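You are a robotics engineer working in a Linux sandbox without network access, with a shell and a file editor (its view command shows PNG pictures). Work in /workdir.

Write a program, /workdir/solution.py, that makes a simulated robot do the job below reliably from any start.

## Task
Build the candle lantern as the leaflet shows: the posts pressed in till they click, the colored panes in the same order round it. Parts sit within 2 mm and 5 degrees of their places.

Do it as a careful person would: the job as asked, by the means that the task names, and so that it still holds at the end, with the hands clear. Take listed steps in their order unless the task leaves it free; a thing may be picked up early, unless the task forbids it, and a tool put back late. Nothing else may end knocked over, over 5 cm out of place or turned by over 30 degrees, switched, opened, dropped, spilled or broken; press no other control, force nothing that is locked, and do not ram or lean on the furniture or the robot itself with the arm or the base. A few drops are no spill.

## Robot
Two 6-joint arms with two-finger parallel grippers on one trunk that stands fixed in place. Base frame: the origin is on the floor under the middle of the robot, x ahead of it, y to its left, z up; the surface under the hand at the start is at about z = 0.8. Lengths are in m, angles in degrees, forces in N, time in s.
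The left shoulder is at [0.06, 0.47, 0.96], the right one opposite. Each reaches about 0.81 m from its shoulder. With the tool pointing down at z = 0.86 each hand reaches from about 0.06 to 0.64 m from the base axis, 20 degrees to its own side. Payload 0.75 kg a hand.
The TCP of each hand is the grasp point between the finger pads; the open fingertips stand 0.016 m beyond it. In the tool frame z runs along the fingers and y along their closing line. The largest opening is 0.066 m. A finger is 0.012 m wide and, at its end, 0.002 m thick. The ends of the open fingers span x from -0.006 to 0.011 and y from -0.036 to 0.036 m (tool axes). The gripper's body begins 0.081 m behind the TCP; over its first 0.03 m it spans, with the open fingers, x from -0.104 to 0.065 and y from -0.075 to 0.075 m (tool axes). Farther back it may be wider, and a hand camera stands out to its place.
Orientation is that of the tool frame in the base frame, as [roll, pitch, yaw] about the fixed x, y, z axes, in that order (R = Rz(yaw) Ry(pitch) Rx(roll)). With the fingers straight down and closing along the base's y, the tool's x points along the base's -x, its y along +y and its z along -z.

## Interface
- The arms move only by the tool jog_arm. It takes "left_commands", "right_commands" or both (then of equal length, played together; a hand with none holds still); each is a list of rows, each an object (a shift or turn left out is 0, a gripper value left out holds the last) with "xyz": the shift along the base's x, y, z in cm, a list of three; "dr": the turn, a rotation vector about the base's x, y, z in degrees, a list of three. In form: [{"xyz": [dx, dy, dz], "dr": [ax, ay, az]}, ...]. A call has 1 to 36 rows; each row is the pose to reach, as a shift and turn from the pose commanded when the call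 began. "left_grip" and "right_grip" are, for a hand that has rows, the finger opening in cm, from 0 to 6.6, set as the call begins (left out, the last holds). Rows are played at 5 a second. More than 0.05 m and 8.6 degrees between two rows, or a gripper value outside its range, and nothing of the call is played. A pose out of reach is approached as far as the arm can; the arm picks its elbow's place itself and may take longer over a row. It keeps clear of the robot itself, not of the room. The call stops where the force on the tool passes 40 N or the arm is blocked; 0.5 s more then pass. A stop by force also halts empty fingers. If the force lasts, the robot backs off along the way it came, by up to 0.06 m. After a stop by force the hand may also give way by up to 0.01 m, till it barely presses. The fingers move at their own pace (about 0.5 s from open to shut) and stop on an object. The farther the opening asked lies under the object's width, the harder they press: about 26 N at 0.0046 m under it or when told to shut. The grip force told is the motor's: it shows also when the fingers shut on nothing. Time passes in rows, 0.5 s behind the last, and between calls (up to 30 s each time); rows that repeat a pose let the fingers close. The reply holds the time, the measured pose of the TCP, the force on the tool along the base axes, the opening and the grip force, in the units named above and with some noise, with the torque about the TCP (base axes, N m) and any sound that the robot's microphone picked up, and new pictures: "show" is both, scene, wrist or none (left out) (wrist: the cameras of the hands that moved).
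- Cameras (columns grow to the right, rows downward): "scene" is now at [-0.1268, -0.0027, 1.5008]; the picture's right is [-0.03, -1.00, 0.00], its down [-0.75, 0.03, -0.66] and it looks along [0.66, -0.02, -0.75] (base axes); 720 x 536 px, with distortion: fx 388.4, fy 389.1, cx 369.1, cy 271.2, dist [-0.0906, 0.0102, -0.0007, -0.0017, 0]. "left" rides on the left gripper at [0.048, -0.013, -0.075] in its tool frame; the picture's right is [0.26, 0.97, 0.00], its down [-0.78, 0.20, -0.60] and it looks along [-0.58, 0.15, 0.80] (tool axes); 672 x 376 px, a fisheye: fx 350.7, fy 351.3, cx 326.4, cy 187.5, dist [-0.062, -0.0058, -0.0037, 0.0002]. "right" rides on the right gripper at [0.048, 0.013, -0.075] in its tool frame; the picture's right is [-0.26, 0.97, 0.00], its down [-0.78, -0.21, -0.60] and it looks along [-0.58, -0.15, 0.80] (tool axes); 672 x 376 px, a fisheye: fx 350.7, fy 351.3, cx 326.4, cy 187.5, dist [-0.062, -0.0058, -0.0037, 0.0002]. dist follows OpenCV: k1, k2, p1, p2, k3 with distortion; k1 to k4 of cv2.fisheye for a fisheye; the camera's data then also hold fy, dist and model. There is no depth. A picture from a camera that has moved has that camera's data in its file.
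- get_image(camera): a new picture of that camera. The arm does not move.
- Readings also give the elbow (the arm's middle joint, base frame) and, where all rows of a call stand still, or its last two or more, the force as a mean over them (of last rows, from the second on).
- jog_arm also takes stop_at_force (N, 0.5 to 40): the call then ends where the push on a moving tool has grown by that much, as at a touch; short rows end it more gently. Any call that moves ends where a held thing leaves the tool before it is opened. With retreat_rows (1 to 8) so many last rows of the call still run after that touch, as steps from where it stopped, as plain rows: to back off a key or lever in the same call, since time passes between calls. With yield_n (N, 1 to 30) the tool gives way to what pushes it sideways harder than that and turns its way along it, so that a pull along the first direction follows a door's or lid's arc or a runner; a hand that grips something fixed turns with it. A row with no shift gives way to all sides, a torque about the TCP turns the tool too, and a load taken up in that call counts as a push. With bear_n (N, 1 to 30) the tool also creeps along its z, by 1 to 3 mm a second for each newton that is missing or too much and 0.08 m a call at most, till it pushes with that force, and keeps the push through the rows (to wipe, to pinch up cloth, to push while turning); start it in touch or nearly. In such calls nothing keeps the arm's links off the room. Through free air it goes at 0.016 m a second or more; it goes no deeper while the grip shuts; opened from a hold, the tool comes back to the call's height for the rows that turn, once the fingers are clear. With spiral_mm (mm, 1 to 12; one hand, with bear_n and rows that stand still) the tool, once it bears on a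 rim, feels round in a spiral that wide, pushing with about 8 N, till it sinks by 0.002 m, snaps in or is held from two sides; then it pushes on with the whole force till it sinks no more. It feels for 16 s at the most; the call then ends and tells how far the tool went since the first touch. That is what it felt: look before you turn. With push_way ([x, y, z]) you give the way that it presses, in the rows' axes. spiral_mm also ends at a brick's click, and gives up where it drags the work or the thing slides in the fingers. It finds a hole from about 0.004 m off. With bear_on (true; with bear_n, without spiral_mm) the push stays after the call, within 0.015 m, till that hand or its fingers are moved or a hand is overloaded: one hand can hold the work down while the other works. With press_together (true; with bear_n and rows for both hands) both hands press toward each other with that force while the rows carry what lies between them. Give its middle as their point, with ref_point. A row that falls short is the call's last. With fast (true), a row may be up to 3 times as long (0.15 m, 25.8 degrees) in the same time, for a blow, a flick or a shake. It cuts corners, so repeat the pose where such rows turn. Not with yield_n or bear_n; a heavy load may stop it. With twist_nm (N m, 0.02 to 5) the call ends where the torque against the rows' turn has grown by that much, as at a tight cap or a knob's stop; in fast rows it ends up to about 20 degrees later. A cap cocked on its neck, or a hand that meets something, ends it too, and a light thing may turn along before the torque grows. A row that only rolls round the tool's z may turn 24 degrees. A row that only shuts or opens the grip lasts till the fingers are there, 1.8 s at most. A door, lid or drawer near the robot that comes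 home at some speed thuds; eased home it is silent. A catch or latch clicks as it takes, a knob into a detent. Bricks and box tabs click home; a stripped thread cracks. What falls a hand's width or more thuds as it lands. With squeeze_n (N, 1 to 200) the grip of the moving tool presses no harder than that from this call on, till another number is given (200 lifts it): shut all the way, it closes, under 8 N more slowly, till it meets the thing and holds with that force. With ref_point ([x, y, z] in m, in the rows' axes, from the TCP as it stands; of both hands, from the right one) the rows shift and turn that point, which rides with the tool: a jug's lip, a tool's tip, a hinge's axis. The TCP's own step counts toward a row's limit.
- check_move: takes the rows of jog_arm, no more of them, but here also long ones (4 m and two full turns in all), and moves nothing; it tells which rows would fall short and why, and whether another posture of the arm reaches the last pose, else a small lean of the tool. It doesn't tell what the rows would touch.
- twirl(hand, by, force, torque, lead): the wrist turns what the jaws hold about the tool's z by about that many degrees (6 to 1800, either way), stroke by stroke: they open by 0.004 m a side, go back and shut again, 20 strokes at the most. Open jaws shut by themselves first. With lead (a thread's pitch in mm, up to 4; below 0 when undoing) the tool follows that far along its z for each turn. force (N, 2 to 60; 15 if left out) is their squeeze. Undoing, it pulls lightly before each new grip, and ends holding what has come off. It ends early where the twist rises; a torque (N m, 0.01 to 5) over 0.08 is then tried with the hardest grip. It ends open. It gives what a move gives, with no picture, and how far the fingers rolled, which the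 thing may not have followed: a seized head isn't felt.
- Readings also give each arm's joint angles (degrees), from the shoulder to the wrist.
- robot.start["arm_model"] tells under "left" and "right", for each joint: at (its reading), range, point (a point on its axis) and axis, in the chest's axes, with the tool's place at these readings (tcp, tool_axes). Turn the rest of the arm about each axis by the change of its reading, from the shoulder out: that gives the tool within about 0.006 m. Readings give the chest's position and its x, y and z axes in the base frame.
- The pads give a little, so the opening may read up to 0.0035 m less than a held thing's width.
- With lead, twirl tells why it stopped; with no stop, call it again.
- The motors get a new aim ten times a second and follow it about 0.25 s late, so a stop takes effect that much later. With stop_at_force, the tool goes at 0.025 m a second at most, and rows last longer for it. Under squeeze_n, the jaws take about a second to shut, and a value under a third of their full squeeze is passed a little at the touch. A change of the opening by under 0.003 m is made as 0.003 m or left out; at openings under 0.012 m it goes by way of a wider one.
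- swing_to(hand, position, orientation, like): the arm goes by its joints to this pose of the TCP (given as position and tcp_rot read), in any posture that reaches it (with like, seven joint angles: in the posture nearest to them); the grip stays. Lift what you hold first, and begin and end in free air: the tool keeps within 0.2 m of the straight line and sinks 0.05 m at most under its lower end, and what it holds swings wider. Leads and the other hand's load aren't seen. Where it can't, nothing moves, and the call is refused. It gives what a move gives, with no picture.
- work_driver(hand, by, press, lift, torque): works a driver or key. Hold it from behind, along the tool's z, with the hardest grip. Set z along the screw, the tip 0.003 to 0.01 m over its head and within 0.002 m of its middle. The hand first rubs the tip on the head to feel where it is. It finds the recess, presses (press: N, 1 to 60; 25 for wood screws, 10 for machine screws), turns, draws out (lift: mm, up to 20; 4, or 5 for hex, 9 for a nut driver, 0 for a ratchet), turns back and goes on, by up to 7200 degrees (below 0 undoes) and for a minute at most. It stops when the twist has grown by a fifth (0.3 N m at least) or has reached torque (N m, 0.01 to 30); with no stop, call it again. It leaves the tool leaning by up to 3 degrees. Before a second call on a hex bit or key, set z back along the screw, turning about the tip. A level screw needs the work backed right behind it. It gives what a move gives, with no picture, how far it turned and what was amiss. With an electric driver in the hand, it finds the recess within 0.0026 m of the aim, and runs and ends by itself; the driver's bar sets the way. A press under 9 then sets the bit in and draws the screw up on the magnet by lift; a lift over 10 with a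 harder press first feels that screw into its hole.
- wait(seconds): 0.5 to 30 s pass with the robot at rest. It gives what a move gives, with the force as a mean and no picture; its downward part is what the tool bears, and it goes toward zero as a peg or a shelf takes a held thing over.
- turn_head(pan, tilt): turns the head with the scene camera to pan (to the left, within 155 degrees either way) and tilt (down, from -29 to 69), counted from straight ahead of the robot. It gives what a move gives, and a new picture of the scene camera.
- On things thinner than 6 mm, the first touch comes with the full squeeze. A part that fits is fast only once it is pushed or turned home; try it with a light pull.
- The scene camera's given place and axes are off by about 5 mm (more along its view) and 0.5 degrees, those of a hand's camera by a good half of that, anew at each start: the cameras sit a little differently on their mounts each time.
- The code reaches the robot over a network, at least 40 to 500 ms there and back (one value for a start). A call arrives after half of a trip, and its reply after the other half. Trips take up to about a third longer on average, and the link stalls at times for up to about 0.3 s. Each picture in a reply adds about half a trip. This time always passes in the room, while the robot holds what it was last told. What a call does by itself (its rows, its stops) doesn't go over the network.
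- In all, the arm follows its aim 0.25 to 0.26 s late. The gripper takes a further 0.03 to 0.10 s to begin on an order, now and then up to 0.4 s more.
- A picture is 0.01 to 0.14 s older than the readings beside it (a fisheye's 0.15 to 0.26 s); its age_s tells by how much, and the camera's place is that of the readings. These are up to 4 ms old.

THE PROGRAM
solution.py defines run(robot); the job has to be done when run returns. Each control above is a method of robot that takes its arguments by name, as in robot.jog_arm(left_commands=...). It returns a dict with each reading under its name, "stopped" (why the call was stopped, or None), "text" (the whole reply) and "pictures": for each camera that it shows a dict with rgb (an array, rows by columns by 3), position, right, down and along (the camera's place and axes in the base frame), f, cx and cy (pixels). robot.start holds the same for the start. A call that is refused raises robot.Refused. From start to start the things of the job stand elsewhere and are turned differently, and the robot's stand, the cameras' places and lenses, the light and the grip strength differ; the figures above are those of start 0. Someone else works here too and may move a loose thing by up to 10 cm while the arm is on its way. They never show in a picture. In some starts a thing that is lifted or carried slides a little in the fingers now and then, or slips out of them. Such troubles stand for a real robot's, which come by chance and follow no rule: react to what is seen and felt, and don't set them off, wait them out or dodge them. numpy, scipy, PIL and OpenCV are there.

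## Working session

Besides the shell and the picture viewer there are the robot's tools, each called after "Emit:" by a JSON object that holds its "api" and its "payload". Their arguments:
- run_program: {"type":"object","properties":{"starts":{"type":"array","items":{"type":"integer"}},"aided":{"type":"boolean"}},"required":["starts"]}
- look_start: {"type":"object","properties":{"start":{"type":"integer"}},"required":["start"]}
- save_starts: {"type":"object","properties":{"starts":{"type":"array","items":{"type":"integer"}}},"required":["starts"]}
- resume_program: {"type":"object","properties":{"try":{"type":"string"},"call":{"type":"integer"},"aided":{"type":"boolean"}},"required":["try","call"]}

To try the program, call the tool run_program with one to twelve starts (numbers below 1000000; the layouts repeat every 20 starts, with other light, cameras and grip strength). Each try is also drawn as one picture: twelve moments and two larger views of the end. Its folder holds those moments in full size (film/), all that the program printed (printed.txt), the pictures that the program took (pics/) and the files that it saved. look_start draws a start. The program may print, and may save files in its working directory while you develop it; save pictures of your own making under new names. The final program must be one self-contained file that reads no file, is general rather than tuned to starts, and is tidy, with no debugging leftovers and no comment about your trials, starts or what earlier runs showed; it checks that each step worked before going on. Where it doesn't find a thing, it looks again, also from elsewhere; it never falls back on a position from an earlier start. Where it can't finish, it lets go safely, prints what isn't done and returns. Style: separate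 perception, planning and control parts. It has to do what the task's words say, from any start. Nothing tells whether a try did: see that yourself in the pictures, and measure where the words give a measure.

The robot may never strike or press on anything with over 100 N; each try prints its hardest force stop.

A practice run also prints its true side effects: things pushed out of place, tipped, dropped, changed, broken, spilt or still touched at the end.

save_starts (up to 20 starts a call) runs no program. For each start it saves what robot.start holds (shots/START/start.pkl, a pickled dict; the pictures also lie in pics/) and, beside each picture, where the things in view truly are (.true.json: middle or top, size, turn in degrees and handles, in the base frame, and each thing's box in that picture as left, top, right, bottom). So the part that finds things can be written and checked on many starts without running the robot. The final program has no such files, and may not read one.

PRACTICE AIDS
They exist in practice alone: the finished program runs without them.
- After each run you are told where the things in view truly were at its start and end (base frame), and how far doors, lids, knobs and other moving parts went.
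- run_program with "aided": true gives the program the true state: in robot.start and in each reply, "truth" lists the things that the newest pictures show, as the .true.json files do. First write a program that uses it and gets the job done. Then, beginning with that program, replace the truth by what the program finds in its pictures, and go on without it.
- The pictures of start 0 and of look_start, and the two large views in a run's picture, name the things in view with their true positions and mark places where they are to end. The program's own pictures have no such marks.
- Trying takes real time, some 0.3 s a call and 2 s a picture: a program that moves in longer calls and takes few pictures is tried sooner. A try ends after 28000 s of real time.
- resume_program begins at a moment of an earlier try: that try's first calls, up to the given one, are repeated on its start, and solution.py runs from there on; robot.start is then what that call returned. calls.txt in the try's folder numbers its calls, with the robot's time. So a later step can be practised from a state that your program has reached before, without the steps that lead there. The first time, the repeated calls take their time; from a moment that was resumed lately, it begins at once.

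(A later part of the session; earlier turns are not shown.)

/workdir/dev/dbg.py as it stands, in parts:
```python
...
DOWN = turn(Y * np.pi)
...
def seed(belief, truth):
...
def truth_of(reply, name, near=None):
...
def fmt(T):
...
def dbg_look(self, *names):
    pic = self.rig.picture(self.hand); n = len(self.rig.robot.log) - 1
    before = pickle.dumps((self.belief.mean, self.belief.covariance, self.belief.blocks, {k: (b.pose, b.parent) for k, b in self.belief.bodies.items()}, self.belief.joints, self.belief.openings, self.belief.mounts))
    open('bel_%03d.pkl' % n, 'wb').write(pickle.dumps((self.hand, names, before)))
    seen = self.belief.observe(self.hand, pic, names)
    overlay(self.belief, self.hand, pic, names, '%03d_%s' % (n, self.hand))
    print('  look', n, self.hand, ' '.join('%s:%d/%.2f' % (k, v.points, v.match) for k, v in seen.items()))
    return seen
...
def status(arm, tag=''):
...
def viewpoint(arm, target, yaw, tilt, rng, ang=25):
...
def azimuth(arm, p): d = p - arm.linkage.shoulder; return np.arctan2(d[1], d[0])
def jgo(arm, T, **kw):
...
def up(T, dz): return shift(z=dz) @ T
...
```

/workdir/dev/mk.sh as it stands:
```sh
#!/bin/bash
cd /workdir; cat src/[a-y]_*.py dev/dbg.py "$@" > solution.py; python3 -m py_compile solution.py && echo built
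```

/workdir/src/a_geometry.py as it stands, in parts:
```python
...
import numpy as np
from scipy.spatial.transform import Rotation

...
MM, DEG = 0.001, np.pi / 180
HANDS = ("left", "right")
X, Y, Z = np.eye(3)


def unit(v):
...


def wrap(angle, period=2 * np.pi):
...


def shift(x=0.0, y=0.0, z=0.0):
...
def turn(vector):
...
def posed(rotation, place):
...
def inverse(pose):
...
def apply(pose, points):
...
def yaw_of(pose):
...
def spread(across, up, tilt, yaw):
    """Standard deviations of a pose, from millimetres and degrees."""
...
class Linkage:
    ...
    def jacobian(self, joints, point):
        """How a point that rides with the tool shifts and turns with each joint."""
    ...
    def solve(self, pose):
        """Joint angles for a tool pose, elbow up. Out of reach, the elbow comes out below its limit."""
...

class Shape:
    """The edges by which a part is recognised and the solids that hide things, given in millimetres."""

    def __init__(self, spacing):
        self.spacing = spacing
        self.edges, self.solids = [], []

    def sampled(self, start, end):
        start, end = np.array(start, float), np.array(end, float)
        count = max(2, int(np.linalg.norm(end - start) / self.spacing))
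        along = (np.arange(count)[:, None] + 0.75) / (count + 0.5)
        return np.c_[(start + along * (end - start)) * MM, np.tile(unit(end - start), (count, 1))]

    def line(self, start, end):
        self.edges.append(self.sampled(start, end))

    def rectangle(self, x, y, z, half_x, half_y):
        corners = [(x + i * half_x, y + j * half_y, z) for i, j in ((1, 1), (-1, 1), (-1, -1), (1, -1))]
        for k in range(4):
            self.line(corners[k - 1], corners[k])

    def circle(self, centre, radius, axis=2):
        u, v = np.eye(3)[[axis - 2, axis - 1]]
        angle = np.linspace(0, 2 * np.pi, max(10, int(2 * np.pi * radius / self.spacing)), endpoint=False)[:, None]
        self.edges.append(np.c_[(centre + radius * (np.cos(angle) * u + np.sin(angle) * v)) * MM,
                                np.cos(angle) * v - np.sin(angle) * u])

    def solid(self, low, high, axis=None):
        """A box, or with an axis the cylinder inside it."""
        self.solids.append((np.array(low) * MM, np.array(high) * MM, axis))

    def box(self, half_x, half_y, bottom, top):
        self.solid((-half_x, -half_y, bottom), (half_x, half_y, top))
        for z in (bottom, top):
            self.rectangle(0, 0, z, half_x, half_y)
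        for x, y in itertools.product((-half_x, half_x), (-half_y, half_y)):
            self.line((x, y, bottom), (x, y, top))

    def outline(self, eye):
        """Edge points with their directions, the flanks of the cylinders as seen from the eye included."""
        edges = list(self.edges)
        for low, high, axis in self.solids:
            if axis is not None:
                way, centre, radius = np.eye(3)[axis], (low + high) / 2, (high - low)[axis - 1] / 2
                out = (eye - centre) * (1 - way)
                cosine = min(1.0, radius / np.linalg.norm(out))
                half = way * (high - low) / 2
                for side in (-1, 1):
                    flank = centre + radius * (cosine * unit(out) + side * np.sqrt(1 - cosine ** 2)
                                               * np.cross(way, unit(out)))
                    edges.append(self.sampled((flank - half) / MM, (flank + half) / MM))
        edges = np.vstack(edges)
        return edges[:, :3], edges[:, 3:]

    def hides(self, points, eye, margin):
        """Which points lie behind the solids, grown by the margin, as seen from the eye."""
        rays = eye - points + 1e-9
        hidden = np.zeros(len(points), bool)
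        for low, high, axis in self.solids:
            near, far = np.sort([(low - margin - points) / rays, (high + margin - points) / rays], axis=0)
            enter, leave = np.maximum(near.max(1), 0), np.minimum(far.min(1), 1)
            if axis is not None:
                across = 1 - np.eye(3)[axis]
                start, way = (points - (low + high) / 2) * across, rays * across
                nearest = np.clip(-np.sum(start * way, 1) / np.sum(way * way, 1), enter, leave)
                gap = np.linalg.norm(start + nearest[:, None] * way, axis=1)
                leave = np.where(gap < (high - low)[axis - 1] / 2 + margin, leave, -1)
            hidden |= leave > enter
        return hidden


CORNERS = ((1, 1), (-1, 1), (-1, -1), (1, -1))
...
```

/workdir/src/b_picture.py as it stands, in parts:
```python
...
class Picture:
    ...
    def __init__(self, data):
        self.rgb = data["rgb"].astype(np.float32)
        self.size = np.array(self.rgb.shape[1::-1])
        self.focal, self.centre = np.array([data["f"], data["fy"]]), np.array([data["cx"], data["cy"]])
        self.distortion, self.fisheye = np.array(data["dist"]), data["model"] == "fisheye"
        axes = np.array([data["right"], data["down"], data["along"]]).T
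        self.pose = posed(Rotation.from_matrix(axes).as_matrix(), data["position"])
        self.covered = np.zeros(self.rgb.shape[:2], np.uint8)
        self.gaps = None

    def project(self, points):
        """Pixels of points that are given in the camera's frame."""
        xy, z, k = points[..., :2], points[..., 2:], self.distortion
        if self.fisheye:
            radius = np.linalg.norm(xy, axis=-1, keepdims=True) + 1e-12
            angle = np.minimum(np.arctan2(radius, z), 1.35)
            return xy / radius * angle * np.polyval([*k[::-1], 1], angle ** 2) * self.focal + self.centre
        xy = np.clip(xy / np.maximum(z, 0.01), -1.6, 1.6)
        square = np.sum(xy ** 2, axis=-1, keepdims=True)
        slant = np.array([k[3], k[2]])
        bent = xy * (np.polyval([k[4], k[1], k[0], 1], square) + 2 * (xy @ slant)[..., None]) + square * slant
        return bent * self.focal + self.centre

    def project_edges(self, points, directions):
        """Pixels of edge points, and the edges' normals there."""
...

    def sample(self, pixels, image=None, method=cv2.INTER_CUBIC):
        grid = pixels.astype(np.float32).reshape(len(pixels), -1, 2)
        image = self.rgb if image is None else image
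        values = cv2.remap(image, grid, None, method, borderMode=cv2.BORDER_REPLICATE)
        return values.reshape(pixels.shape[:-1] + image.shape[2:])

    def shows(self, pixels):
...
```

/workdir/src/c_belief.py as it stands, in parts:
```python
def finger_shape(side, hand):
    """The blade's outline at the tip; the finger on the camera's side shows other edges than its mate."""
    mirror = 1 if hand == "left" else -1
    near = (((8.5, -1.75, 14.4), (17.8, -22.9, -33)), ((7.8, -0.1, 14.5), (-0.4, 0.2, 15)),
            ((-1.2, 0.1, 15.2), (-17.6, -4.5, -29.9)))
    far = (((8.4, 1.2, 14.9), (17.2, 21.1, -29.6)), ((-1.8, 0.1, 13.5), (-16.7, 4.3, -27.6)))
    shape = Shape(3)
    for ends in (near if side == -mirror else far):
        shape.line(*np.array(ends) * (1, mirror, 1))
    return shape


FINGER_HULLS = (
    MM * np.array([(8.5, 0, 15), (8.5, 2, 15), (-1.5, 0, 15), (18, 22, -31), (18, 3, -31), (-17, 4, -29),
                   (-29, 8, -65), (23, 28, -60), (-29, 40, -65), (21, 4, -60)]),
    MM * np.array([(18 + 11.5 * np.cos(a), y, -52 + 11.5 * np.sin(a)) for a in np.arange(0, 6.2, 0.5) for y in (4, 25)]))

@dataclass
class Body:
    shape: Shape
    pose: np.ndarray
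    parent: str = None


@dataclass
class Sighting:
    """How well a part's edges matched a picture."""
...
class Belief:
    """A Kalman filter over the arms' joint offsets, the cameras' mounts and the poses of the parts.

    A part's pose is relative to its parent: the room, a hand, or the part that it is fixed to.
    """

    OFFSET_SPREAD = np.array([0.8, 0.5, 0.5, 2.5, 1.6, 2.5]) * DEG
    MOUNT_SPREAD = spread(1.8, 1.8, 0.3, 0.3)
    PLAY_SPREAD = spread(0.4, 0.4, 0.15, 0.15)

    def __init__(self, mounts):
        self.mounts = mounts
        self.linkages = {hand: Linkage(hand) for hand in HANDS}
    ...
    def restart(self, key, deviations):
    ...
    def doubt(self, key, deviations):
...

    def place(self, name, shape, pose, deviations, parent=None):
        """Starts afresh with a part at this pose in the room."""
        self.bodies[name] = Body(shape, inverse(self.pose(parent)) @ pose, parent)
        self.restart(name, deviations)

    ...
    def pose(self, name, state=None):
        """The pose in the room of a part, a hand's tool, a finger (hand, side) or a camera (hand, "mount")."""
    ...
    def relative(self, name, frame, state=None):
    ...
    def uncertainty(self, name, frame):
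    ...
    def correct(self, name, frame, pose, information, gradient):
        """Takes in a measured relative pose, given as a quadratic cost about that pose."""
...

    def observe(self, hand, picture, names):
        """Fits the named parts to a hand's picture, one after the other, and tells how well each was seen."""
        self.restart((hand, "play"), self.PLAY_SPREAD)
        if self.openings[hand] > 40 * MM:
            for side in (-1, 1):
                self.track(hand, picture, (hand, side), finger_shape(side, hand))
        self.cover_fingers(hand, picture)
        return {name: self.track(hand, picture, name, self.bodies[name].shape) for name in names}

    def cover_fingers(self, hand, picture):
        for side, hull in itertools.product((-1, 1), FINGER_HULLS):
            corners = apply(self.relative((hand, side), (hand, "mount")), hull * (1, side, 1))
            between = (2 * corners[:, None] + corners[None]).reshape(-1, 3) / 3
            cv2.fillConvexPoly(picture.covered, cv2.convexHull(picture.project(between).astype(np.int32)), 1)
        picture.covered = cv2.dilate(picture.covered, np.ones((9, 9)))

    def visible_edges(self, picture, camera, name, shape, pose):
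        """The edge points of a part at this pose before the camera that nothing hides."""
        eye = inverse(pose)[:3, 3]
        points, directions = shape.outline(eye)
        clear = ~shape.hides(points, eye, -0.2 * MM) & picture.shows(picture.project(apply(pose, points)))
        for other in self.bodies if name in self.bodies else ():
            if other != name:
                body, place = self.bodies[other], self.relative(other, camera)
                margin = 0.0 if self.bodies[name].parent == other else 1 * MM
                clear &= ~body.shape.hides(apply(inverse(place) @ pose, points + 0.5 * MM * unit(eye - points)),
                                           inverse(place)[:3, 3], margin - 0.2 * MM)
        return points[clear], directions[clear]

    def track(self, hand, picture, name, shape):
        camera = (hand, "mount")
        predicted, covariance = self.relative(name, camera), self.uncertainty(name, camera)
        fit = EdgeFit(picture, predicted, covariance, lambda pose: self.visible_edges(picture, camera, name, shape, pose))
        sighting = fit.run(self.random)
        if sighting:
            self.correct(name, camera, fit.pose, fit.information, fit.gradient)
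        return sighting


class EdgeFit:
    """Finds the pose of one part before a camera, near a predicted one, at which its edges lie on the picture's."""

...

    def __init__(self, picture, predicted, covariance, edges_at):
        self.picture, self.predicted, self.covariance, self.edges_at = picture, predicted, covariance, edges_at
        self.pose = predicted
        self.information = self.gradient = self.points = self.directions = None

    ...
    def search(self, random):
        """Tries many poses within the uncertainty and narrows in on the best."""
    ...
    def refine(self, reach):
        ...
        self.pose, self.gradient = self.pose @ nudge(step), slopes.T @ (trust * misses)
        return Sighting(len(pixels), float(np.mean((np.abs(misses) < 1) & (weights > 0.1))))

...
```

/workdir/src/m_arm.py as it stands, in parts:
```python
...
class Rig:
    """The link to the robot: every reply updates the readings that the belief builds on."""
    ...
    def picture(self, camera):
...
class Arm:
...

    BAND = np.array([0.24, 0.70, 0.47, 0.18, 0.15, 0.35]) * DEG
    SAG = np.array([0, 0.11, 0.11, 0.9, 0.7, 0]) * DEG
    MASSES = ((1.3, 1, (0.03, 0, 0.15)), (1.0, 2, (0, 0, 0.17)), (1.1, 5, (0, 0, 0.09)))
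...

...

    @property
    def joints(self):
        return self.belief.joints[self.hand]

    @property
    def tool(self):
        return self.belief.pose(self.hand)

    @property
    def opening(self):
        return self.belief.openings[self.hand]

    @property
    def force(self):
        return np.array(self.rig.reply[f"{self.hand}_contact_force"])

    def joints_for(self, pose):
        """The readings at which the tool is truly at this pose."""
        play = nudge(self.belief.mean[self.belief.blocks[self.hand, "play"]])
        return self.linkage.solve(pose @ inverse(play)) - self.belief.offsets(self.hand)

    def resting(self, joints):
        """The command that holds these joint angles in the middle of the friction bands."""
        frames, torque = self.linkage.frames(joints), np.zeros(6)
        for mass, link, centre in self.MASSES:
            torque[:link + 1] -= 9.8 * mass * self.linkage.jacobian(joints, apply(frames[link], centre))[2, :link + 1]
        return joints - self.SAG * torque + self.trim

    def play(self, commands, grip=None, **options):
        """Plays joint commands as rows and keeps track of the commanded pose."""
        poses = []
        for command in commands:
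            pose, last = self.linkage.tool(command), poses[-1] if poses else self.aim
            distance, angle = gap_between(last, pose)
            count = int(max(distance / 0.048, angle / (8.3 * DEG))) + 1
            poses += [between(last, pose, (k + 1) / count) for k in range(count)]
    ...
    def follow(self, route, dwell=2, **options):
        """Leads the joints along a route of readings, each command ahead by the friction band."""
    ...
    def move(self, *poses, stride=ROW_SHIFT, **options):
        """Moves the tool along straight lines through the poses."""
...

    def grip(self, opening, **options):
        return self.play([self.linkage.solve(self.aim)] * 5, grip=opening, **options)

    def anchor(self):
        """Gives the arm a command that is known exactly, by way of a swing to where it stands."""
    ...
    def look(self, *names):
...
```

View /workdir/tmp/a.png

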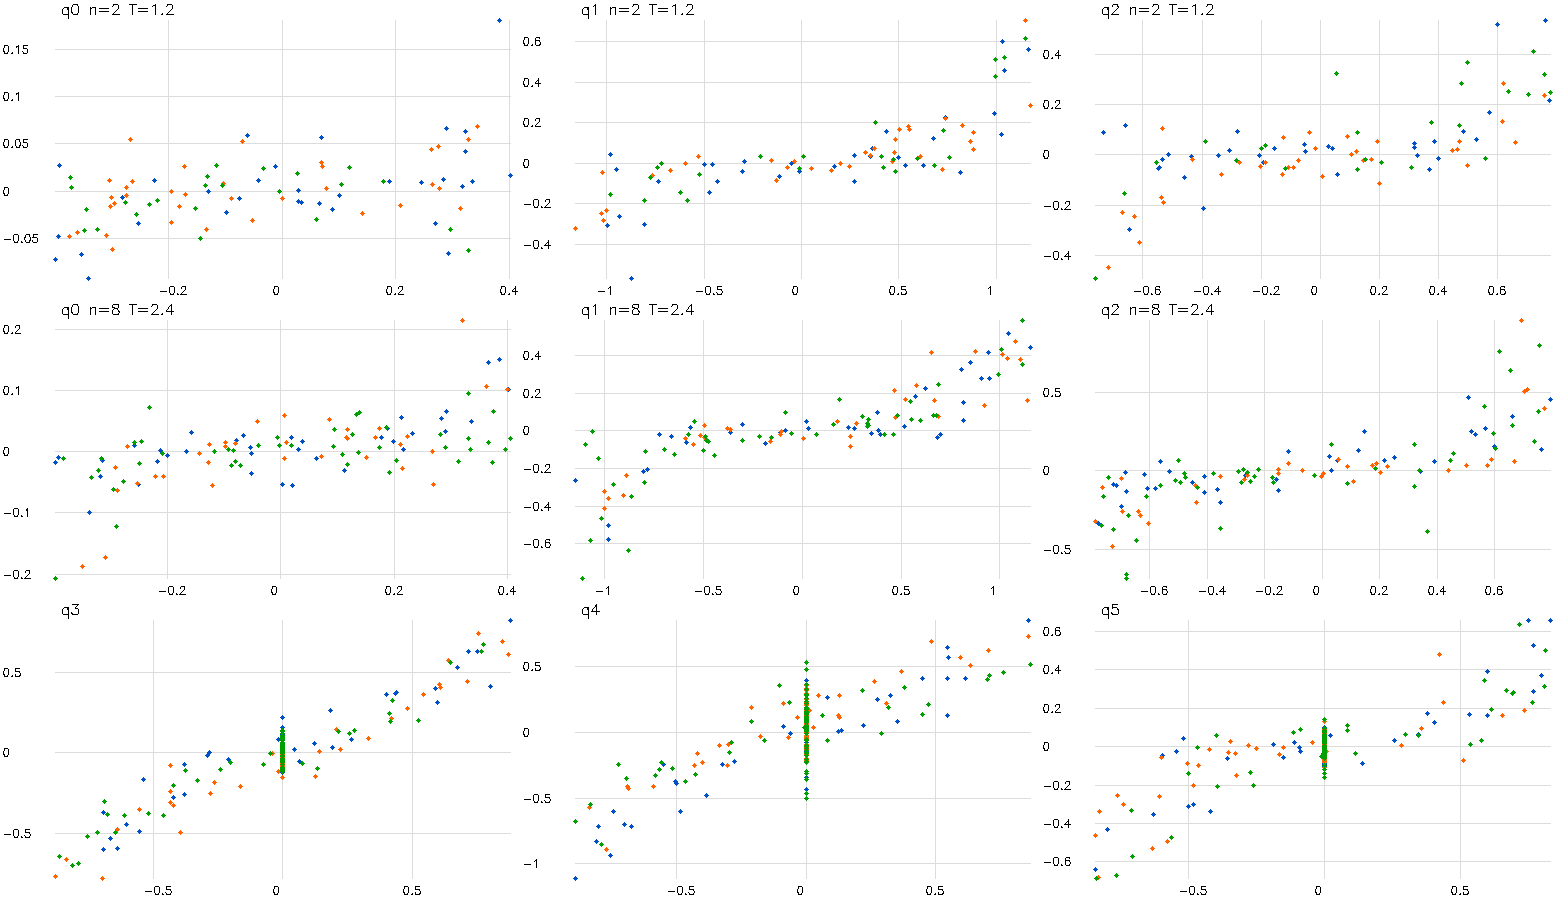

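```bash
cd /workdir; python3 - <<'E'
import re
a=open('src/a_geometry.py').read()
i=a.index('class Shape:')
a=a[:i]+'''class Shape:
    """The edges by which a part is recognised and the solids that hide things, given in millimetres."""

    def __init__(self):
        self.edges, self.solids = [], []

    @staticmethod
    def sampled(start, end):
        start, end = np.array(start, float), np.array(end, float)
        count = max(2, int(np.linalg.norm(end - start) - 1))
        along = (np.arange(count)[:, None] + 1) / (count + 1)
        return np.c_[(start + along * (end - start)) * MM, np.tile(unit(end - start), (count, 1))]

    def line(self, start, end):
        self.edges.append(self.sampled(start, end))

    def rectangle(self, x, y, z, half_x, half_y):
        corners = [(x + i * half_x, y + j * half_y, z) for i, j in CORNERS]
        for k in range(4):
            self.line(corners[k - 1], corners[k])

    def circle(self, centre, radius, axis=2):
        u, v = np.eye(3)[[axis - 2, axis - 1]]
        angle = np.linspace(0, 2 * np.pi, int(2 * np.pi * radius), endpoint=False)[:, None]
        self.edges.append(np.c_[(centre + radius * (np.cos(angle) * u + np.sin(angle) * v)) * MM,
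                                np.cos(angle) * v - np.sin(angle) * u])

    def solid(self, low, high, axis=None):
        """A box, or with an axis the cylinder inside it."""
        self.solids.append((np.array(low) * MM, np.array(high) * MM, axis))

    def box(self, half_x, half_y, bottom, top):
        self.solid((-half_x, -half_y, bottom), (half_x, half_y, top))
        for z in (bottom, top):
            self.rectangle(0, 0, z, half_x, half_y)
        for i, j in CORNERS:
            self.line((i * half_x, j * half_y, bottom), (i * half_x, j * half_y, top))

    def outline(self, eye):
        """Edge points a millimetre apart with their directions, the flanks of the cylinders included."""
        edges = list(self.edges)
        for low, high, axis in self.solids:
            if axis is not None:
                way, centre, radius = np.eye(3)[axis], (low + high) / 2, (high - low)[axis - 1] / 2
                out = (eye - centre) * (1 - way)
                cosine = min(1.0, radius / np.linalg.norm(out))
                half = way * (high - low) / 2
                for side in (-1, 1):
                    flank = centre + radius * (cosine * unit(out) + side * np.sqrt(1 - cosine ** 2)
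                                               * np.cross(way, unit(out)))
                    edges.append(self.sampled((flank - half) / MM, (flank + half) / MM))
        edges = np.vstack(edges)
        return edges[:, :3], edges[:, 3:]

    def hides(self, points, eye, margin):
        """Which points lie behind the solids, grown by the margin, as seen from the eye."""
        rays = eye - points + 1e-9
        hidden = np.zeros(len(points), bool)
        for low, high, axis in self.solids:
            near, far = np.sort([(low - margin - points) / rays, (high + margin - points) / rays], axis=0)
            enter, leave = np.maximum(near.max(1), 0), np.minimum(far.min(1), 1)
            if axis is not None:
                across = 1 - np.eye(3)[axis]
                start, way = (points - (low + high) / 2) * across, rays * across
                nearest = np.clip(-np.sum(start * way, 1) / np.sum(way * way, 1), enter, leave)
                gap = np.linalg.norm(start + nearest[:, None] * way, axis=1)
                leave = np.where(gap < (high - low)[axis - 1] / 2 + margin, leave, -1)
            hidden |= leave > enter
        return hidden


def plinth_shape():
    """Origin: the middle of the upper face."""
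    shape = Shape()
    shape.box(62, 62, -18, 0)
    shape.circle((0, 0, 0), 20.85)
    for i, j in CORNERS:
        shape.rectangle(48 * i, 48 * j, 0, 4.85, 4.85)
    return shape


def post_shape():
    """Origin: the middle of the shoulder above the tenon."""
    shape = Shape()
    shape.solid((-4, -4, 0), (4, 4, 100))
    shape.solid((-3, -3, 100), (3, 3, 107), axis=2)
    shape.box(4.5, 4.5, -10, 0)
    for i, j in CORNERS:
        shape.solid(*np.sort([(2.05 * i, 2.05 * j, 0), (8 * i, 8 * j, 100)], axis=0))
        for x, y in ((8 * i, 2.05 * j), (2.05 * i, 8 * j), (8 * i, 8 * j)):
            shape.line((x, y, 0), (x, y, 100))
        for z in (0, 100):
            shape.line((8 * i, 2.05 * j, z), (8 * i, 8 * j, z))
            shape.line((2.05 * i, 8 * j, z), (8 * i, 8 * j, z))
    return shape


def pane_shape():
    """Origin: the middle of the lower edge; x runs along it."""
    shape = Shape()
    shape.box(43, 1.5, 0, 98)
    return shape


def top_shape():
    """Origin: the middle of the underside; the handle lies along x."""
    shape = Shape()
    for z in (0, 8):
        shape.rectangle(0, 0, z, 62, 62)
        shape.rectangle(0, 0, z, 36, 36)
    for low, high in (((36, -62), (62, 62)), ((-62, -62), (-36, 62)), ((-62, 36), (62, 62)), ((-62, -62), (62, -36))):
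        shape.solid((*low, 0), (*high, 8))
    for i, j in CORNERS:
        shape.circle((48 * i, 48 * j, 8), 3.8)
    shape.solid((-25, -7, 43), (25, 7, 57), axis=0)
    for x in (-25, 25):
        shape.circle((x, 0, 50), 7, axis=0)
    return shape


def candle_shape():
    """Origin: the middle of the underside."""
    shape = Shape()
    shape.solid((-20, -20, 0), (20, 20, 20), axis=2)
    shape.solid((-18, -18, 20), (18, 18, 42), axis=2)
    for z, radius in ((0, 20), (20, 20), (42, 18)):
        shape.circle((0, 0, z), radius)
    return shape


PLINTH, POST, PANE, TOP, CANDLE = plinth_shape(), post_shape(), pane_shape(), top_shape(), candle_shape()
'''
a=a.replace('X, Y, Z = np.eye(3)\n','X, Y, Z = np.eye(3)\nCORNERS = ((1, 1), (-1, 1), (-1, -1), (1, -1))\n').replace('from scipy.spatial.transform','from scipy.spatial import ConvexHull\nfrom scipy.spatial.transform')
open('src/a_geometry.py','w').write(a)

b=open('src/b_picture.py').read()
b=b.replace('''        self.covered = np.zeros(self.rgb.shape[:2], np.uint8)
''','')
b=b.replace('''        if self.fisheye:
            inside &= np.linalg.norm(pixels - self.centre, axis=-1) < 335
        return inside & (self.sample(pixels, self.covered, cv2.INTER_NEAREST) == 0)
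''','''        return inside & (np.linalg.norm(pixels - self.centre, axis=-1) < (335 if self.fisheye else np.inf))
''')
b=b.replace('''    def sample(self, pixels, image=None, method=cv2.INTER_CUBIC):
        grid = pixels.astype(np.float32).reshape(len(pixels), -1, 2)
        image = self.rgb if image is None else image
        values = cv2.remap(image, grid, None, method, borderMode=cv2.BORDER_REPLICATE)
        return values.reshape(pixels.shape[:-1] + image.shape[2:])
''','''    def sample(self, pixels):
        grid = pixels.astype(np.float32).reshape(len(pixels), -1, 2)
        values = cv2.remap(self.rgb, grid, None, cv2.INTER_CUBIC, borderMode=cv2.BORDER_REPLICATE)
        return values.reshape(*pixels.shape[:-1], 3)
''')
open('src/b_picture.py','w').write(b)

c=open('src/c_belief.py').read()
c=c.replace('Shape(3)','Shape()')
i=c.index('FINGER_HULLS'); j=c.index('@dataclass')
c=c[:i]+'''FINGER_HULLS = [ConvexHull(MM * np.array(corners)) for corners in (
    [(8.5, 0, 15), (8.5, 2, 15), (-1.5, 0, 15), (18, 22, -31), (18, 3, -31), (-17, 4, -29),
     (-29, 8, -65), (23, 28, -60), (-29, 40, -65), (21, 4, -60)],
    [(18 + 11.5 * np.cos(a), y, -52 + 11.5 * np.sin(a)) for a in np.arange(0, 6.2, 0.5) for y in (4, 25)])]


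def behind_finger(points, eye, margin):
    """Which points a finger hides; points and eye are in the frame of the finger on the side of +y."""
    hidden = np.zeros(len(points), bool)
    for hull in FINGER_HULLS:
        normals, levels = hull.equations[:, :3], hull.equations[:, 3] - margin
        rate = (eye - points) @ normals.T + 1e-12
        crossing = -(points @ normals.T + levels) / rate
        hidden |= np.where(rate < 0, crossing, 0).max(1).clip(0) < np.where(rate > 0, crossing, 1).min(1).clip(max=1)
    return hidden


'''+c[j:]
i=c.index('    def observe('); j=c.index('class EdgeFit')
c=c[:i]+'''    def observe(self, hand, picture, names):
        """Fits the named parts to a hand's picture, one after the other, and tells how well each was seen."""
        self.restart((hand, "play"), self.PLAY_SPREAD)
        if self.openings[hand] > 40 * MM:
            for side in (-1, 1):
                self.track(hand, picture, (hand, side), finger_shape(side, hand))
        return {name: self.track(hand, picture, name, self.bodies[name].shape) for name in names}

    def unhidden(self, name, camera, points):
        """Which points of a part, given in the camera's frame, no finger and no other part hides."""
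        clear = np.ones(len(points), bool)
        if name in self.bodies:
            points = points - 0.5 * MM * unit(points)
            for hand, side in itertools.product(HANDS, (-1, 1)):
                view = np.diag([1, side, 1, 1]) @ self.relative(camera, (hand, side))
                margin = 0.0 if self.bodies[name].parent == hand else 1.2 * MM
                clear &= ~behind_finger(apply(view, points), view[:3, 3], margin)
            for other in self.bodies.keys() - {name}:
                view = self.relative(camera, other)
                margin = 0.0 if self.bodies[name].parent == other else 0.8 * MM
                clear &= ~self.bodies[other].shape.hides(apply(view, points), view[:3, 3], margin)
        return clear

    def visible_edges(self, picture, camera, name, shape, pose):
        """Evenly spaced edge points of a part at this pose before the camera that can be told apart."""
        eye = inverse(pose)[:3, 3]
        points, directions = shape.outline(eye)
        pixels = picture.project(apply(pose, points))
        lengths = np.linalg.norm(picture.project(apply(pose, points + MM * directions)) - pixels, axis=1)
        keep = (np.diff(np.cumsum(lengths) // 4.5, prepend=0) > 0) & picture.shows(pixels)
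        points, directions = points[keep], directions[keep]
        keep = ~shape.hides(points, eye, -0.1 * MM) & self.unhidden(name, camera, apply(pose, points))
        points, directions = points[keep], directions[keep]
        pixels, normals = picture.project_edges(apply(pose, points), directions @ pose[:3, :3].T)
        apart = pixels[None] - pixels[:, None]
        across = np.abs(np.sum(apart * normals[:, None], 2))
        crowded = np.any((np.linalg.norm(apart, axis=2) < 4.2) & (across > 0.5) & (across < 3)
                         & (np.abs(normals @ normals.T) > 0.97), axis=1)
        aside = 0.3 * MM * unit(np.cross(directions, points - eye))
        inner = np.all([shape.hides(2 * points - eye + side * aside, eye, 0) for side in (-1, 1)], axis=0)
        return points[~(crowded & inner)], directions[~(crowded & inner)]

    def track(self, hand, picture, name, shape):
        """Fits one part. If it matches clearly better where it may have slid to, that place is taken."""
        camera = (hand, "mount")

        def fitted():
            fit = EdgeFit(picture, self.relative(name, camera), self.uncertainty(name, camera),
                          lambda pose: self.visible_edges(picture, camera, name, shape, pose))
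            fit.run(self.random)
            return fit

        fit = fitted()
        if name in self.bodies and self.bodies[name].slack is not None and fit.sighting.match < 0.93:
            covariance = self.covariance.copy()
            self.doubt(name, self.bodies[name].slack)
            moved = fitted()
            if moved.sighting and moved.sighting.match > fit.sighting.match + 0.06:
                fit = moved
            else:
                self.covariance = covariance
        if fit.sighting:
            self.correct(name, camera, fit.pose, fit.information, fit.gradient)
        return fit.sighting


'''+c[j:]
c=c.replace('''    parent: str = None
''','''    parent: str = None
    slack: np.ndarray = None
''')
c=c.replace('''    def place(self, name, shape, pose, deviations, parent=None):
        """Starts afresh with a part at this pose in the room."""
        self.bodies[name] = Body(shape, inverse(self.pose(parent)) @ pose, parent)''','''    def place(self, name, shape, pose, deviations, parent=None):
        """Starts afresh with a part at this pose in the room."""
        slack = self.GRIP_SLACK if parent in HANDS else None if parent else self.TABLE_SLACK
        self.bodies[name] = Body(shape, inverse(self.pose(parent)) @ pose, parent, slack)''')
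c=c.replace('''    PLAY_SPREAD = spread(0.4, 0.4, 0.15, 0.15)
''','''    PLAY_SPREAD = spread(0.4, 0.4, 0.15, 0.15)
    GRIP_SLACK = np.array([3 * MM, 0.3 * MM, 4 * MM, 0.5 * DEG, 4 * DEG, 0.5 * DEG])
    TABLE_SLACK = spread(6, 0, 0, 4)
''')
c=c.replace('''        self.pose = predicted
''','''        self.pose, self.sighting = predicted, Sighting()
''')
i=c.index('        return Sighting(len(pixels)')
c=c[:i]+'''        self.sighting = Sighting(len(pixels), float(np.mean((np.abs(misses) < 1) & (weights > 0.1))))

    def run(self, random):
        for reach in (None, 4, 2.5, 2):
            self.points, self.directions = self.edges_at(self.pose)
            if len(self.points) < 12:
                self.sighting = Sighting(len(self.points))
                return
            if reach is None:
                self.search(random)
            else:
                self.refine(reach)
'''
open('src/c_belief.py','w').write(c)

m=open('src/m_arm.py').read()
m=m.replace("SAG = np.array([0, 0.11, 0.11, 0.9, 0.7, 0]) * DEG","GIVE = np.array([0.11, 0.11, 0.11, 0.9, 0.7, 0.9]) * DEG\n    CREEP_LEAD, CREEP_TIME = np.array([0.28, 0.52, 0.42]) * DEG, 14.0").replace('self.SAG','self.GIVE')
m=m.replace('''    def grip(self''','''    @property
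    def command(self):
        return self.linkage.solve(self.aim)

    def creep(self, point, miss):
        """One step that shifts a point on the tool by the miss. The wrist stays; the big joints creep."""
        change = np.linalg.solve(self.linkage.jacobian(self.joints, point)[:3, :3], miss)
        far = np.abs(change) > 0.45 * self.CREEP_LEAD + 0.08 * DEG
        seconds = 0.6 if far.any() else np.clip(np.max(np.abs(change) / self.CREEP_LEAD) * self.CREEP_TIME, 0.6, 4)
        lead = np.where(far, np.sign(change) * self.BAND[:3] + 0.8 * change,
                        np.clip(change * self.CREEP_TIME / seconds, -self.CREEP_LEAD, self.CREEP_LEAD))
        rest, wrist = self.resting(self.joints)[:3], self.command[3:]
        self.play([np.r_[rest + lead, wrist]] * int(5 * seconds) + [np.r_[rest + 0.8 * change, wrist]])

    def sinking(self, point):
        """The way of a point on the tool while the shoulder alone lowers it by one unit."""
        way = self.linkage.jacobian(self.joints, point)[:3, 1]
        return way / -way[2]

    def dip(self, point, depth):
        """Lowers a point on the tool by the shoulder alone, which keeps the other joints stuck where they are."""
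        angle = -depth / self.linkage.jacobian(self.joints, point)[2, 1]
        start, lift = np.r_[self.resting(self.joints)[:3], self.command[3:]], np.eye(6)[1]
        lead = np.sign(angle) * self.BAND[1]
        return self.play([start + lift * (lead + share * angle) for share in (0, 0.25, 0.5, 0.75, 1, 1, 1)]
                         + [start + lift * (lead / 2 + angle)])

    def press(self, point, force):
        """Commands a straight downward push at a point on the tool."""
        torque = -force * self.linkage.jacobian(self.joints, point)[2]
        start = self.command
        end = self.resting(self.joints) + self.GIVE * torque + self.BAND * np.tanh(torque)
        return self.play([*np.linspace(start, end, 5)[1:], end, end])

    def grip(self''').replace('[self.linkage.solve(self.aim)] * 5','[self.command] * 5')
open('src/m_arm.py','w').write(m)
d=open('dev/dbg.py').read()
d=d.replace('(b.pose, b.parent)','(b.pose, b.parent, b.slack)')
open('dev/dbg.py','w').write(d)
E
cat > dev/x3.py <<'E'
def experiment(robot):
    rig = Rig(robot); B = rig.belief; seed(B, robot.start['truth']); L, R = rig.arms['left'], rig.arms['right']
    for a in (L, R): a.anchor()
    jgo(R, posed(DOWN, (.3, -.6, 1.08)))
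    C = B.pose('plinth')[:3, 3]; az = azimuth(L, C)
    for dy, t, r in ((0, 0, .24), (40, 10, .22)):
        jgo(L, near(L, viewpoint(L, C, az + dy * DEG, t * DEG, r, 30))); L.look('plinth')
    socks = sorted([shift(48 * MM * i, 48 * MM * j) for i, j in CORNERS], key=lambda s: -np.linalg.norm((B.pose('plinth') @ s)[:3, 3] - L.linkage.shoulder))
    for k, sock in enumerate(socks):
        name = 'post%d' % k; P = B.pose(name)
        q = min(range(4), key=lambda n: abs(wrap(yaw_of(P) + n * np.pi / 2)))
        G = turn(Z * q * np.pi / 2) @ posed(DOWN, (0.003, 0, 0.068))
        L.move(near(L, up(L.tool, max(0, 1.0 - L.tool[2, 3]))))
        jgo(L, up(P @ G, .085), grip=.05); L.look(name)
        L.move(up(B.pose(name) @ G, .03), grip=.042)
        L.move(B.pose(name) @ G, stride=.01)
        L.grip(0)
        H = inverse(L.tool) @ B.pose(name); H = shift(y=-H[1, 3]) @ H
        B.place(name, POST, L.tool @ H, np.array([1 * MM, .5 * MM, 1 * MM, 1.5 * DEG, 2 * DEG, 1.5 * DEG]), 'left')
        L.move(up(L.tool, .03), stride=.006); L.move(up(L.tool, .10)); L.look(name); print('held', fmt(G @ B.relative(name, 'left')))
        S = B.pose('plinth') @ sock; H = lambda: inverse(B.relative(name, 'left'))
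        n = min(range(4), key=lambda n: abs(wrap(yaw_of(S @ turn(Z * n * np.pi / 2) @ H() @ DOWN) - azimuth(L, S[:3, 3]))))
        seat = lambda: B.pose('plinth') @ sock @ turn(Z * n * np.pi / 2)
        err = lambda: fmt(inverse(seat()) @ B.pose(name))
        jgo(L, near(L, up(seat() @ H(), .14))); L.move(up(seat() @ H(), .04)); L.look('plinth', name)
        L.move(up(seat() @ H(), .0145), stride=.008)
        foot = lambda: apply(B.pose(name), (0, 0, -.01))
        def align(h, off):
            o = []
            for i in range(12):
                miss = apply(seat(), off) - h * L.sinking(foot()) - foot(); o.append((miss / MM).round(1).tolist())
                lat = miss + miss[2] * L.sinking(foot())
                if np.linalg.norm(lat) < .18 * MM and abs(miss[2]) < .7 * MM: break
                L.creep(foot(), miss)
            print('  align', len(o), o[:3], o[-2:])
        done = False
        for tryn, off in enumerate(((0, 0), (0, 0), (.5, 0), (-.5, 0), (0, .5), (0, -.5))):
            off = np.array([*off, 0]) * MM
            L.look('plinth', name); align(.002, off); print(' pre', err()); L.look('plinth', name); print(' see', err()); align(.002, off)
            print(' hov', err()); L.dip(foot(), .006); print(' dip', err()); status(L, '  ')
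            if foot()[2] - seat()[2, 3] < -.0028: done = True; break
            L.dip(foot(), -.004); print(' up ', err())
        print('RESULT', k, done, tryn)
        if not done: break
        L.move(seat() @ H(), stride=.002); status(L, ' in'); print(' in', err())
        for F in (8, 14, 20, 26, 32):
            if rig.reply.get('heard'): break
            L.press(foot(), F); status(L, ' F%d' % F); print('   ', err())
        L.follow([L.joints], dwell=0); L.look('plinth', name); print('after', err(), fmt(G @ B.relative(name, 'left')), truth_of(robot.log[-1][2], 'post', S[:3, 3]), truth_of(robot.log[-1][2], 'plinth'))
        L.grip(.035); B.place(name, POST, seat(), spread(.3, .3, .5, 1), 'plinth'); L.move(near(L, up(L.tool, .07)), stride=.015)
        L.look('plinth', name); print('free', err(), truth_of(robot.log[-1][2], 'post', S[:3, 3]))
E
dev/mk.sh dev/x3.py; cat >> dev/dbg.py <<'E'
import builtins, atexit
_lines = []
def print(*a): _lines.append(' '.join(map(str, a))); open('out.txt', 'a').write(_lines[-1] + '\n')
E
dev/mk.sh dev/x3.py
```

```text
built
built
```

Emit:
{"api": "run_program", "payload": {"starts": [4,18], "aided": true}}

```text
start 4: the program ran to its end; ended at 917 s after 349 calls; force stops 0; side effects: none; picture: runs/012_start4/film.png
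truly, at the start (base frame, m): lantern plinth middle [0.345, 0.08, 0.809], turned -114.0 degrees; votive candle middle [0.369, 0.306, 0.832], turned -104.0 degrees; blue pane middle [0.357, -0.27, 0.857], turned -89.0 degrees; pink pane middle [0.457, -0.269, 0.857], turned -89.0 degrees; yellow pane middle [0.307, -0.271, 0.857], turned -89.0 degrees; green pane middle [0.407, -0.269, 0.857], turned -89.0 degrees; lantern top middle [0.323, -0.105, 0.836], turned 135.0 degrees; grooved post middle [0.427, 0.495, 0.87], turned -91.0 degrees; grooved post middle [0.425, 0.425, 0.87], turned -91.0 degrees; grooved post middle [0.424, 0.355, 0.87], turned -91.0 degrees; grooved post middle [0.422, 0.285, 0.87], turned -91.0 degrees; pane board middle [0.381, -0.205, 0.81], turned -89.0 degrees; leaflet middle [0.608, -0.19, 0.933], turned -90.0 degrees; self-inking stamp middle [0.55, 0.22, 0.835], turned -90.0 degrees; open ink pad middle [0.555, 0.11, 0.807], turned -90.0 degrees; post board middle [0.369, 0.391, 0.81], turned -91.0 degrees
truly, at the end (base frame, m): lantern plinth middle [0.344, 0.08, 0.809], turned -113.0 degrees; votive candle middle [0.369, 0.306, 0.832], turned -104.0 degrees; blue pane middle [0.357, -0.27, 0.857], turned -89.0 degrees; pink pane middle [0.457, -0.269, 0.857], turned -89.0 degrees; yellow pane middle [0.307, -0.271, 0.857], turned -89.0 degrees; green pane middle [0.407, -0.269, 0.857], turned -89.0 degrees; lantern top middle [0.323, -0.105, 0.836], turned 135.0 degrees; grooved post middle [0.319, 0.143, 0.869], turned -113.0 degrees; grooved post middle [0.281, 0.055, 0.869], turned -113.0 degrees; grooved post middle [0.407, 0.105, 0.869], turned -113.0 degrees; grooved post middle [0.369, 0.017, 0.87], turned -114.0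 degrees; self-inking stamp middle [0.55, 0.22, 0.835], turned -90.0 degrees; open ink pad middle [0.555, 0.11, 0.807], turned -90.0 degrees; post board middle [0.369, 0.391, 0.81], turned -91.0 degrees; rubber stamp middle [0.55, 0.3, 0.834], turned -90.0 degrees; rubber stamp middle [0.55, 0.38, 0.834], turned -90.0 degrees

start 18: the program ran to its end; ended at 591 s after 225 calls; force stops 0; side effects: none; picture: runs/012_start18/film.png
truly, at the start (base frame, m): lantern plinth middle [0.352, 0.118, 0.809], turned -155.0 degrees; votive candle middle [0.281, 0.25, 0.832], turned 76.0 degrees; blue pane middle [0.338, -0.25, 0.857], turned -88.0 degrees; pink pane middle [0.438, -0.247, 0.857], turned -88.0 degrees; yellow pane middle [0.288, -0.251, 0.857], turned -88.0 degrees; green pane middle [0.388, -0.248, 0.857], turned -88.0 degrees; lantern top middle [0.396, -0.111, 0.836], turned -107.0 degrees; grooved post middle [0.431, 0.487, 0.87], turned -89.0 degrees; grooved post middle [0.432, 0.418, 0.87], turned -89.0 degrees; grooved post middle [0.433, 0.348, 0.87], turned -89.0 degrees; grooved post middle [0.434, 0.278, 0.87], turned -89.0 degrees; pane board middle [0.361, -0.184, 0.81], turned -88.0 degrees; post board middle [0.378, 0.382, 0.81], turned -89.0 degrees; self-inking stamp middle [0.55, 0.27, 0.835], turned -90.0 degrees; rubber stamp middle [0.55, 0.35, 0.834], turned -90.0 degrees; leaflet middle [0.608, -0.14, 0.933], turned -90.0 degrees
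truly, at the end (base frame, m): lantern plinth middle [0.351, 0.119, 0.809], turned -155.0 degrees; votive candle middle [0.28, 0.25, 0.832], turned 76.0 degrees; blue pane middle [0.338, -0.25, 0.857], turned -88.0 degrees; pink pane middle [0.438, -0.247, 0.857], turned -88.0 degrees; yellow pane middle [0.288, -0.251, 0.857], turned -88.0 degrees; green pane middle [0.388, -0.248, 0.857], turned -88.0 degrees; lantern top middle [0.396, -0.111, 0.836], turned -107.0 degrees; grooved post middle [0.287, 0.142, 0.869], turned -154.0 degrees; grooved post middle [0.374, 0.183, 0.869], turned -154.0 degrees; grooved post middle [0.328, 0.055, 0.869], turned -155.0 degrees; grooved post middle [0.414, 0.096, 0.869], turned -155.0 degrees; post board middle [0.377, 0.382, 0.81], turned -89.0 degrees; open ink pad middle [0.555, 0.16, 0.807], turned -90.0 degrees; self-inking stamp middle [0.55, 0.27, 0.835], turned -90.0 degrees; rubber stamp middle [0.55, 0.35, 0.834], turned -90.0 degrees; pane board middle [0.361, -0.184, 0.81], turned -88.0 degrees
```

```bash
cd /workdir; cut -c1-210 runs/012_start18/out.txt | sed 's/ mm / /g; s/ deg//g; s/  */ /g' | head -75; grep -E "RESULT| F[0-9]+ |^ in #" runs/012_start4/out.txt | cut -c1-100
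```

```text
 look 5 left plinth:244/0.98
 look 7 left plinth:242/0.98
 look 10 left post0:104/0.93
 look 16 left post0:210/0.89
held [-0.63 0.96 1.67] [ 0.6 0.3 -0.1]
 look 19 left plinth:82/1.00 post0:213/0.96
 look 21 left plinth:87/0.99 post0:213/0.92
 align 8 [[1.7, -1.1, 0.6], [-0.7, -0.2, -1.6], [-0.5, -0.2, -1.0]] [[0.7, -0.7, 0.0], [-0.0, -0.0, 0.0]]
 pre [-0.17 0.47 11.97] [ 0. 0.1 -0.1]
 look 29 left plinth:85/0.99 post0:212/0.91
 see [-0.04 0.17 11.84] [-0. 0. -0.1]
 align 8 [[0.3, -0.3, 0.2], [0.3, -0.4, -0.1], [0.3, -0.7, -0.2]] [[-0.0, -0.1, -0.2], [-0.0, -0.0, -0.2]]
 hov [-0.23 0.48 12.24] [-0. 0. -0.1]
 dip [-0.03 -0.26 8.81] [-0.4 -0. -0.2]
 #37 t90 F [-2.4, 3.0, 0.6] w 0.0151 
 up [-0.05 -0.92 10.01] [-0.5 -0. -0.2]
 look 39 left plinth:87/1.00 post0:211/0.91
 align 12 [[1.1, -1.2, 2.0], [0.8, -0.4, 1.1], [-0.8, 0.9, -0.2]] [[-0.6, 1.1, -1.5], [0.3, -0.5, 0.8]]
 pre [-0.3 0.89 11.83] [-0.1 -0. -0.2]
 look 52 left plinth:88/1.00 post0:213/0.94
 see [-0.6 1. 11.94] [-0.1 0. -0.2]
 align 9 [[-0.6, 0.3, 0.1], [0.7, -1.1, 2.1], [1.0, -1.0, 1.0]] [[0.1, -0.2, -0.5], [-0.2, 0.1, -0.6]]
 hov [-0.3 0.69 12.65] [-0.1 -0.1 -0.2]
 dip [-0.43 0.06 8.33] [-0.4 -0.1 -0.2]
 #61 t175 F [-3.2, 3.7, 0.4] w 0.0151 
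 up [-0.03 -0.63 8.52] [-0.5 -0.2 -0.2]
 look 63 left plinth:87/1.00 post0:209/0.90
 align 12 [[0.0, -0.8, 3.3], [0.6, -1.4, 2.6], [0.3, -0.8, 1.3]] [[-1.0, 0.6, -0.4], [0.3, -0.7, 1.6]]
 pre [ 0.26 0.06 10.94] [-0.1 0.1 -0.3]
 look 76 left plinth:86/0.99 post0:212/0.93
 see [ 0.46 -0.05 10.94] [-0.1 0. -0.4]
 align 12 [[0.4, -0.5, 1.1], [0.6, -0.6, 0.7], [0.4, -0.4, 0.5]] [[0.0, -0.4, -0.3], [-1.0, 0.4, -0.6]]
 hov [ 0.43 -0.1 11.14] [-0.1 -0.1 -0.4]
 dip [ 0.35 -2.13 5.19] [-0.9 -0.2 -0.5]
 #89 t271 F [-3.5, 3.6, -1.6] w 0.0151 
RESULT 0 True 2
 in #90 t273 F [-0.9, 0.5, 2.5] w 0.0151 
 in [ 0.19 -1.09 1.23] [-0.1 -0.1 -0.1]
 F8 #91 t275 F [4.3, -4.4, 12.0] w 0.0151 
 [-0.02 -0.93 1.04] [-0. 0. -0.1]
 F14 #92 t277 F [-0.2, -0.6, 11.0] w 0.0151 
 [ 0.03 -1.06 1.14] [-0. 0. -0.1]
 F20 #93 t279 F [-0.4, -0.1, 15.5] w 0.0151 
 [-0.22 -1.11 1.04] [-0. 0.1 -0.2]
 F26 #94 t280 F [-0.8, 1.7, 16.4] w 0.0151 ('heard', 'snap')
 [-0.57 -0.04 0.26] [ 0.3 0.1 -0.2]
 look 96 left plinth:93/0.99 post0:206/0.96
after [-0.65 1.18 0.23] [0.7 0.2 0. ] [-0.29 0.39 0.41] [0.1 0. 0. ] [([0.415, 0.095, 0.869], -155.0, 0)] [([0.351, 0.118, 0.809], -155.0, 0)]
 look 99 left plinth:61/0.97 post0:85/0.94
free [-0.34 0.06 -0.06] [ 0.1 -0. 0.4] [([0.415, 0.095, 0.869], -155.0, 0)]
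 look 102 left post1:82/0.90
 look 108 left post1:229/0.96
held [0.62 0.73 1.34] [ 0. -0.7 -0.5]
 look 111 left plinth:121/1.00 post1:228/0.92
 look 113 left plinth:134/1.00 post1:226/0.92
 align 2 [[0.1, -0.9, -2.7], [-0.1, 0.1, -0.3]] [[0.1, -0.9, -2.7], [-0.1, 0.1, -0.3]]
 pre [-0.08 0.71 12.32] [-0. -0. -0.2]
 look 115 left plinth:139/0.99 post1:226/0.92
 see [ 0.2 0.72 12.63] [-0. -0.1 -0.2]
 align 12 [[0.2, 0.3, -0.6], [0.5, -1.1, -0.8], [-0.2, 0.2, -2.5]] [[0.6, -1.5, 0.1], [-0.5, 0.2, -0.9]]
 hov [ 0.5 -2.32 11.18] [-0.7 -0. -0.2]
 dip [ 0.58 -2.12 4.46] [-1.1 -0.1 -0.2]
 #128 t350 F [-0.8, 2.1, -0.6] w 0.0151 
RESULT 1 True 0
 in #129 t352 F [-1.7, 3.0, 0.5] w 0.0151 
 in [ 0.59 -1.47 1.53] [-0.2 -0.2 -0.1]
 F8 #130 t354 F [1.3, -1.9, 9.7] w 0.0151 
 [ 0.35 -1.52 1.32] [-0.2 -0.1 -0.1]
 F14 #131 t355 F [0.0, -0.2, 12.3] w 0.0151 
 [ 0.35 -1.41 1.23] [-0.1 -0.2 -0.1]
 F20 #132 t357 F [0.9, -0.5, 13.4] w 0.0151 ('heard', 'snap')
 [ 0.19 -0.78 0.45] [ 0.1 -0.2 -0.1]
 look 134 left plinth:147/1.00 post1:216/0.91
after [-0.23 0.05 0. ] [ 0.2 -0.2 0. ] [0.65 0.72 1.29] [-0.1 -0.8 -0.5] [([0.328, 0.055, 0.869], -155.0, 0)] [([0.351, 0.118, 0.809], -155.0, 0)]
 look 137 left plinth:90/0.97 post1:85/0.85
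RESULT 0 True 1
 in #68 t165 F [0.2, -0.9, 0.7] w 0.0152 
 F8 #69 t167 F [4.8, -4.6, 10.8] w 0.0152 
 F14 #70 t168 F [2.0, -3.5, 12.5] w 0.0152 
 F20 #71 t170 F [4.9, -5.6, 15.8] w 0.0152 
 F26 #72 t172 F [-3.8, 4.2, 15.7] w 0.0152 
 F32 #73 t174 F [-3.6, 3.9, 17.8] w 0.0152 
RESULT 1 True 3
 in #184 t476 F [0.6, 0.8, 1.3] w 0.0152 
 F8 #185 t477 F [-0.3, 0.6, 8.6] w 0.0152 
 F14 #186 t479 F [-0.1, -0.9, 11.8] w 0.0152 
 F20 #187 t481 F [-1.1, -0.9, 12.6] w 0.0152  ('heard', 'snap')
RESULT 2 True 4
 in #293 t784 F [-0.1, -1.2, 2.8] w 0.0152 
 F8 #294 t786 F [1.1, -2.2, 11.6] w 0.0152 
 F14 #295 t788 F [0.1, -1.2, 12.9] w 0.0152 
 F20 #296 t789 F [1.1, -1.2, 16.3] w 0.0152 
 F26 #297 t791 F [0.5, -0.1, 18.4] w 0.0152  ('heard', 'snap')
RESULT 3 True 0
 in #339 t903 F [-1.2, 1.5, 2.0] w 0.0152 
 F8 #340 t904 F [-0.8, 1.4, 8.8] w 0.0152 
 F14 #341 t906 F [-2.3, 0.4, 11.8] w 0.0152 
 F20 #342 t908 F [1.2, -0.4, 16.0] w 0.0152 
 F26 #343 t910 F [0.9, -1.7, 20.0] w 0.0152 
 F32 #344 t912 F [0.9, -0.8, 20.5] w 0.0152  ('heard', 'snap')
```

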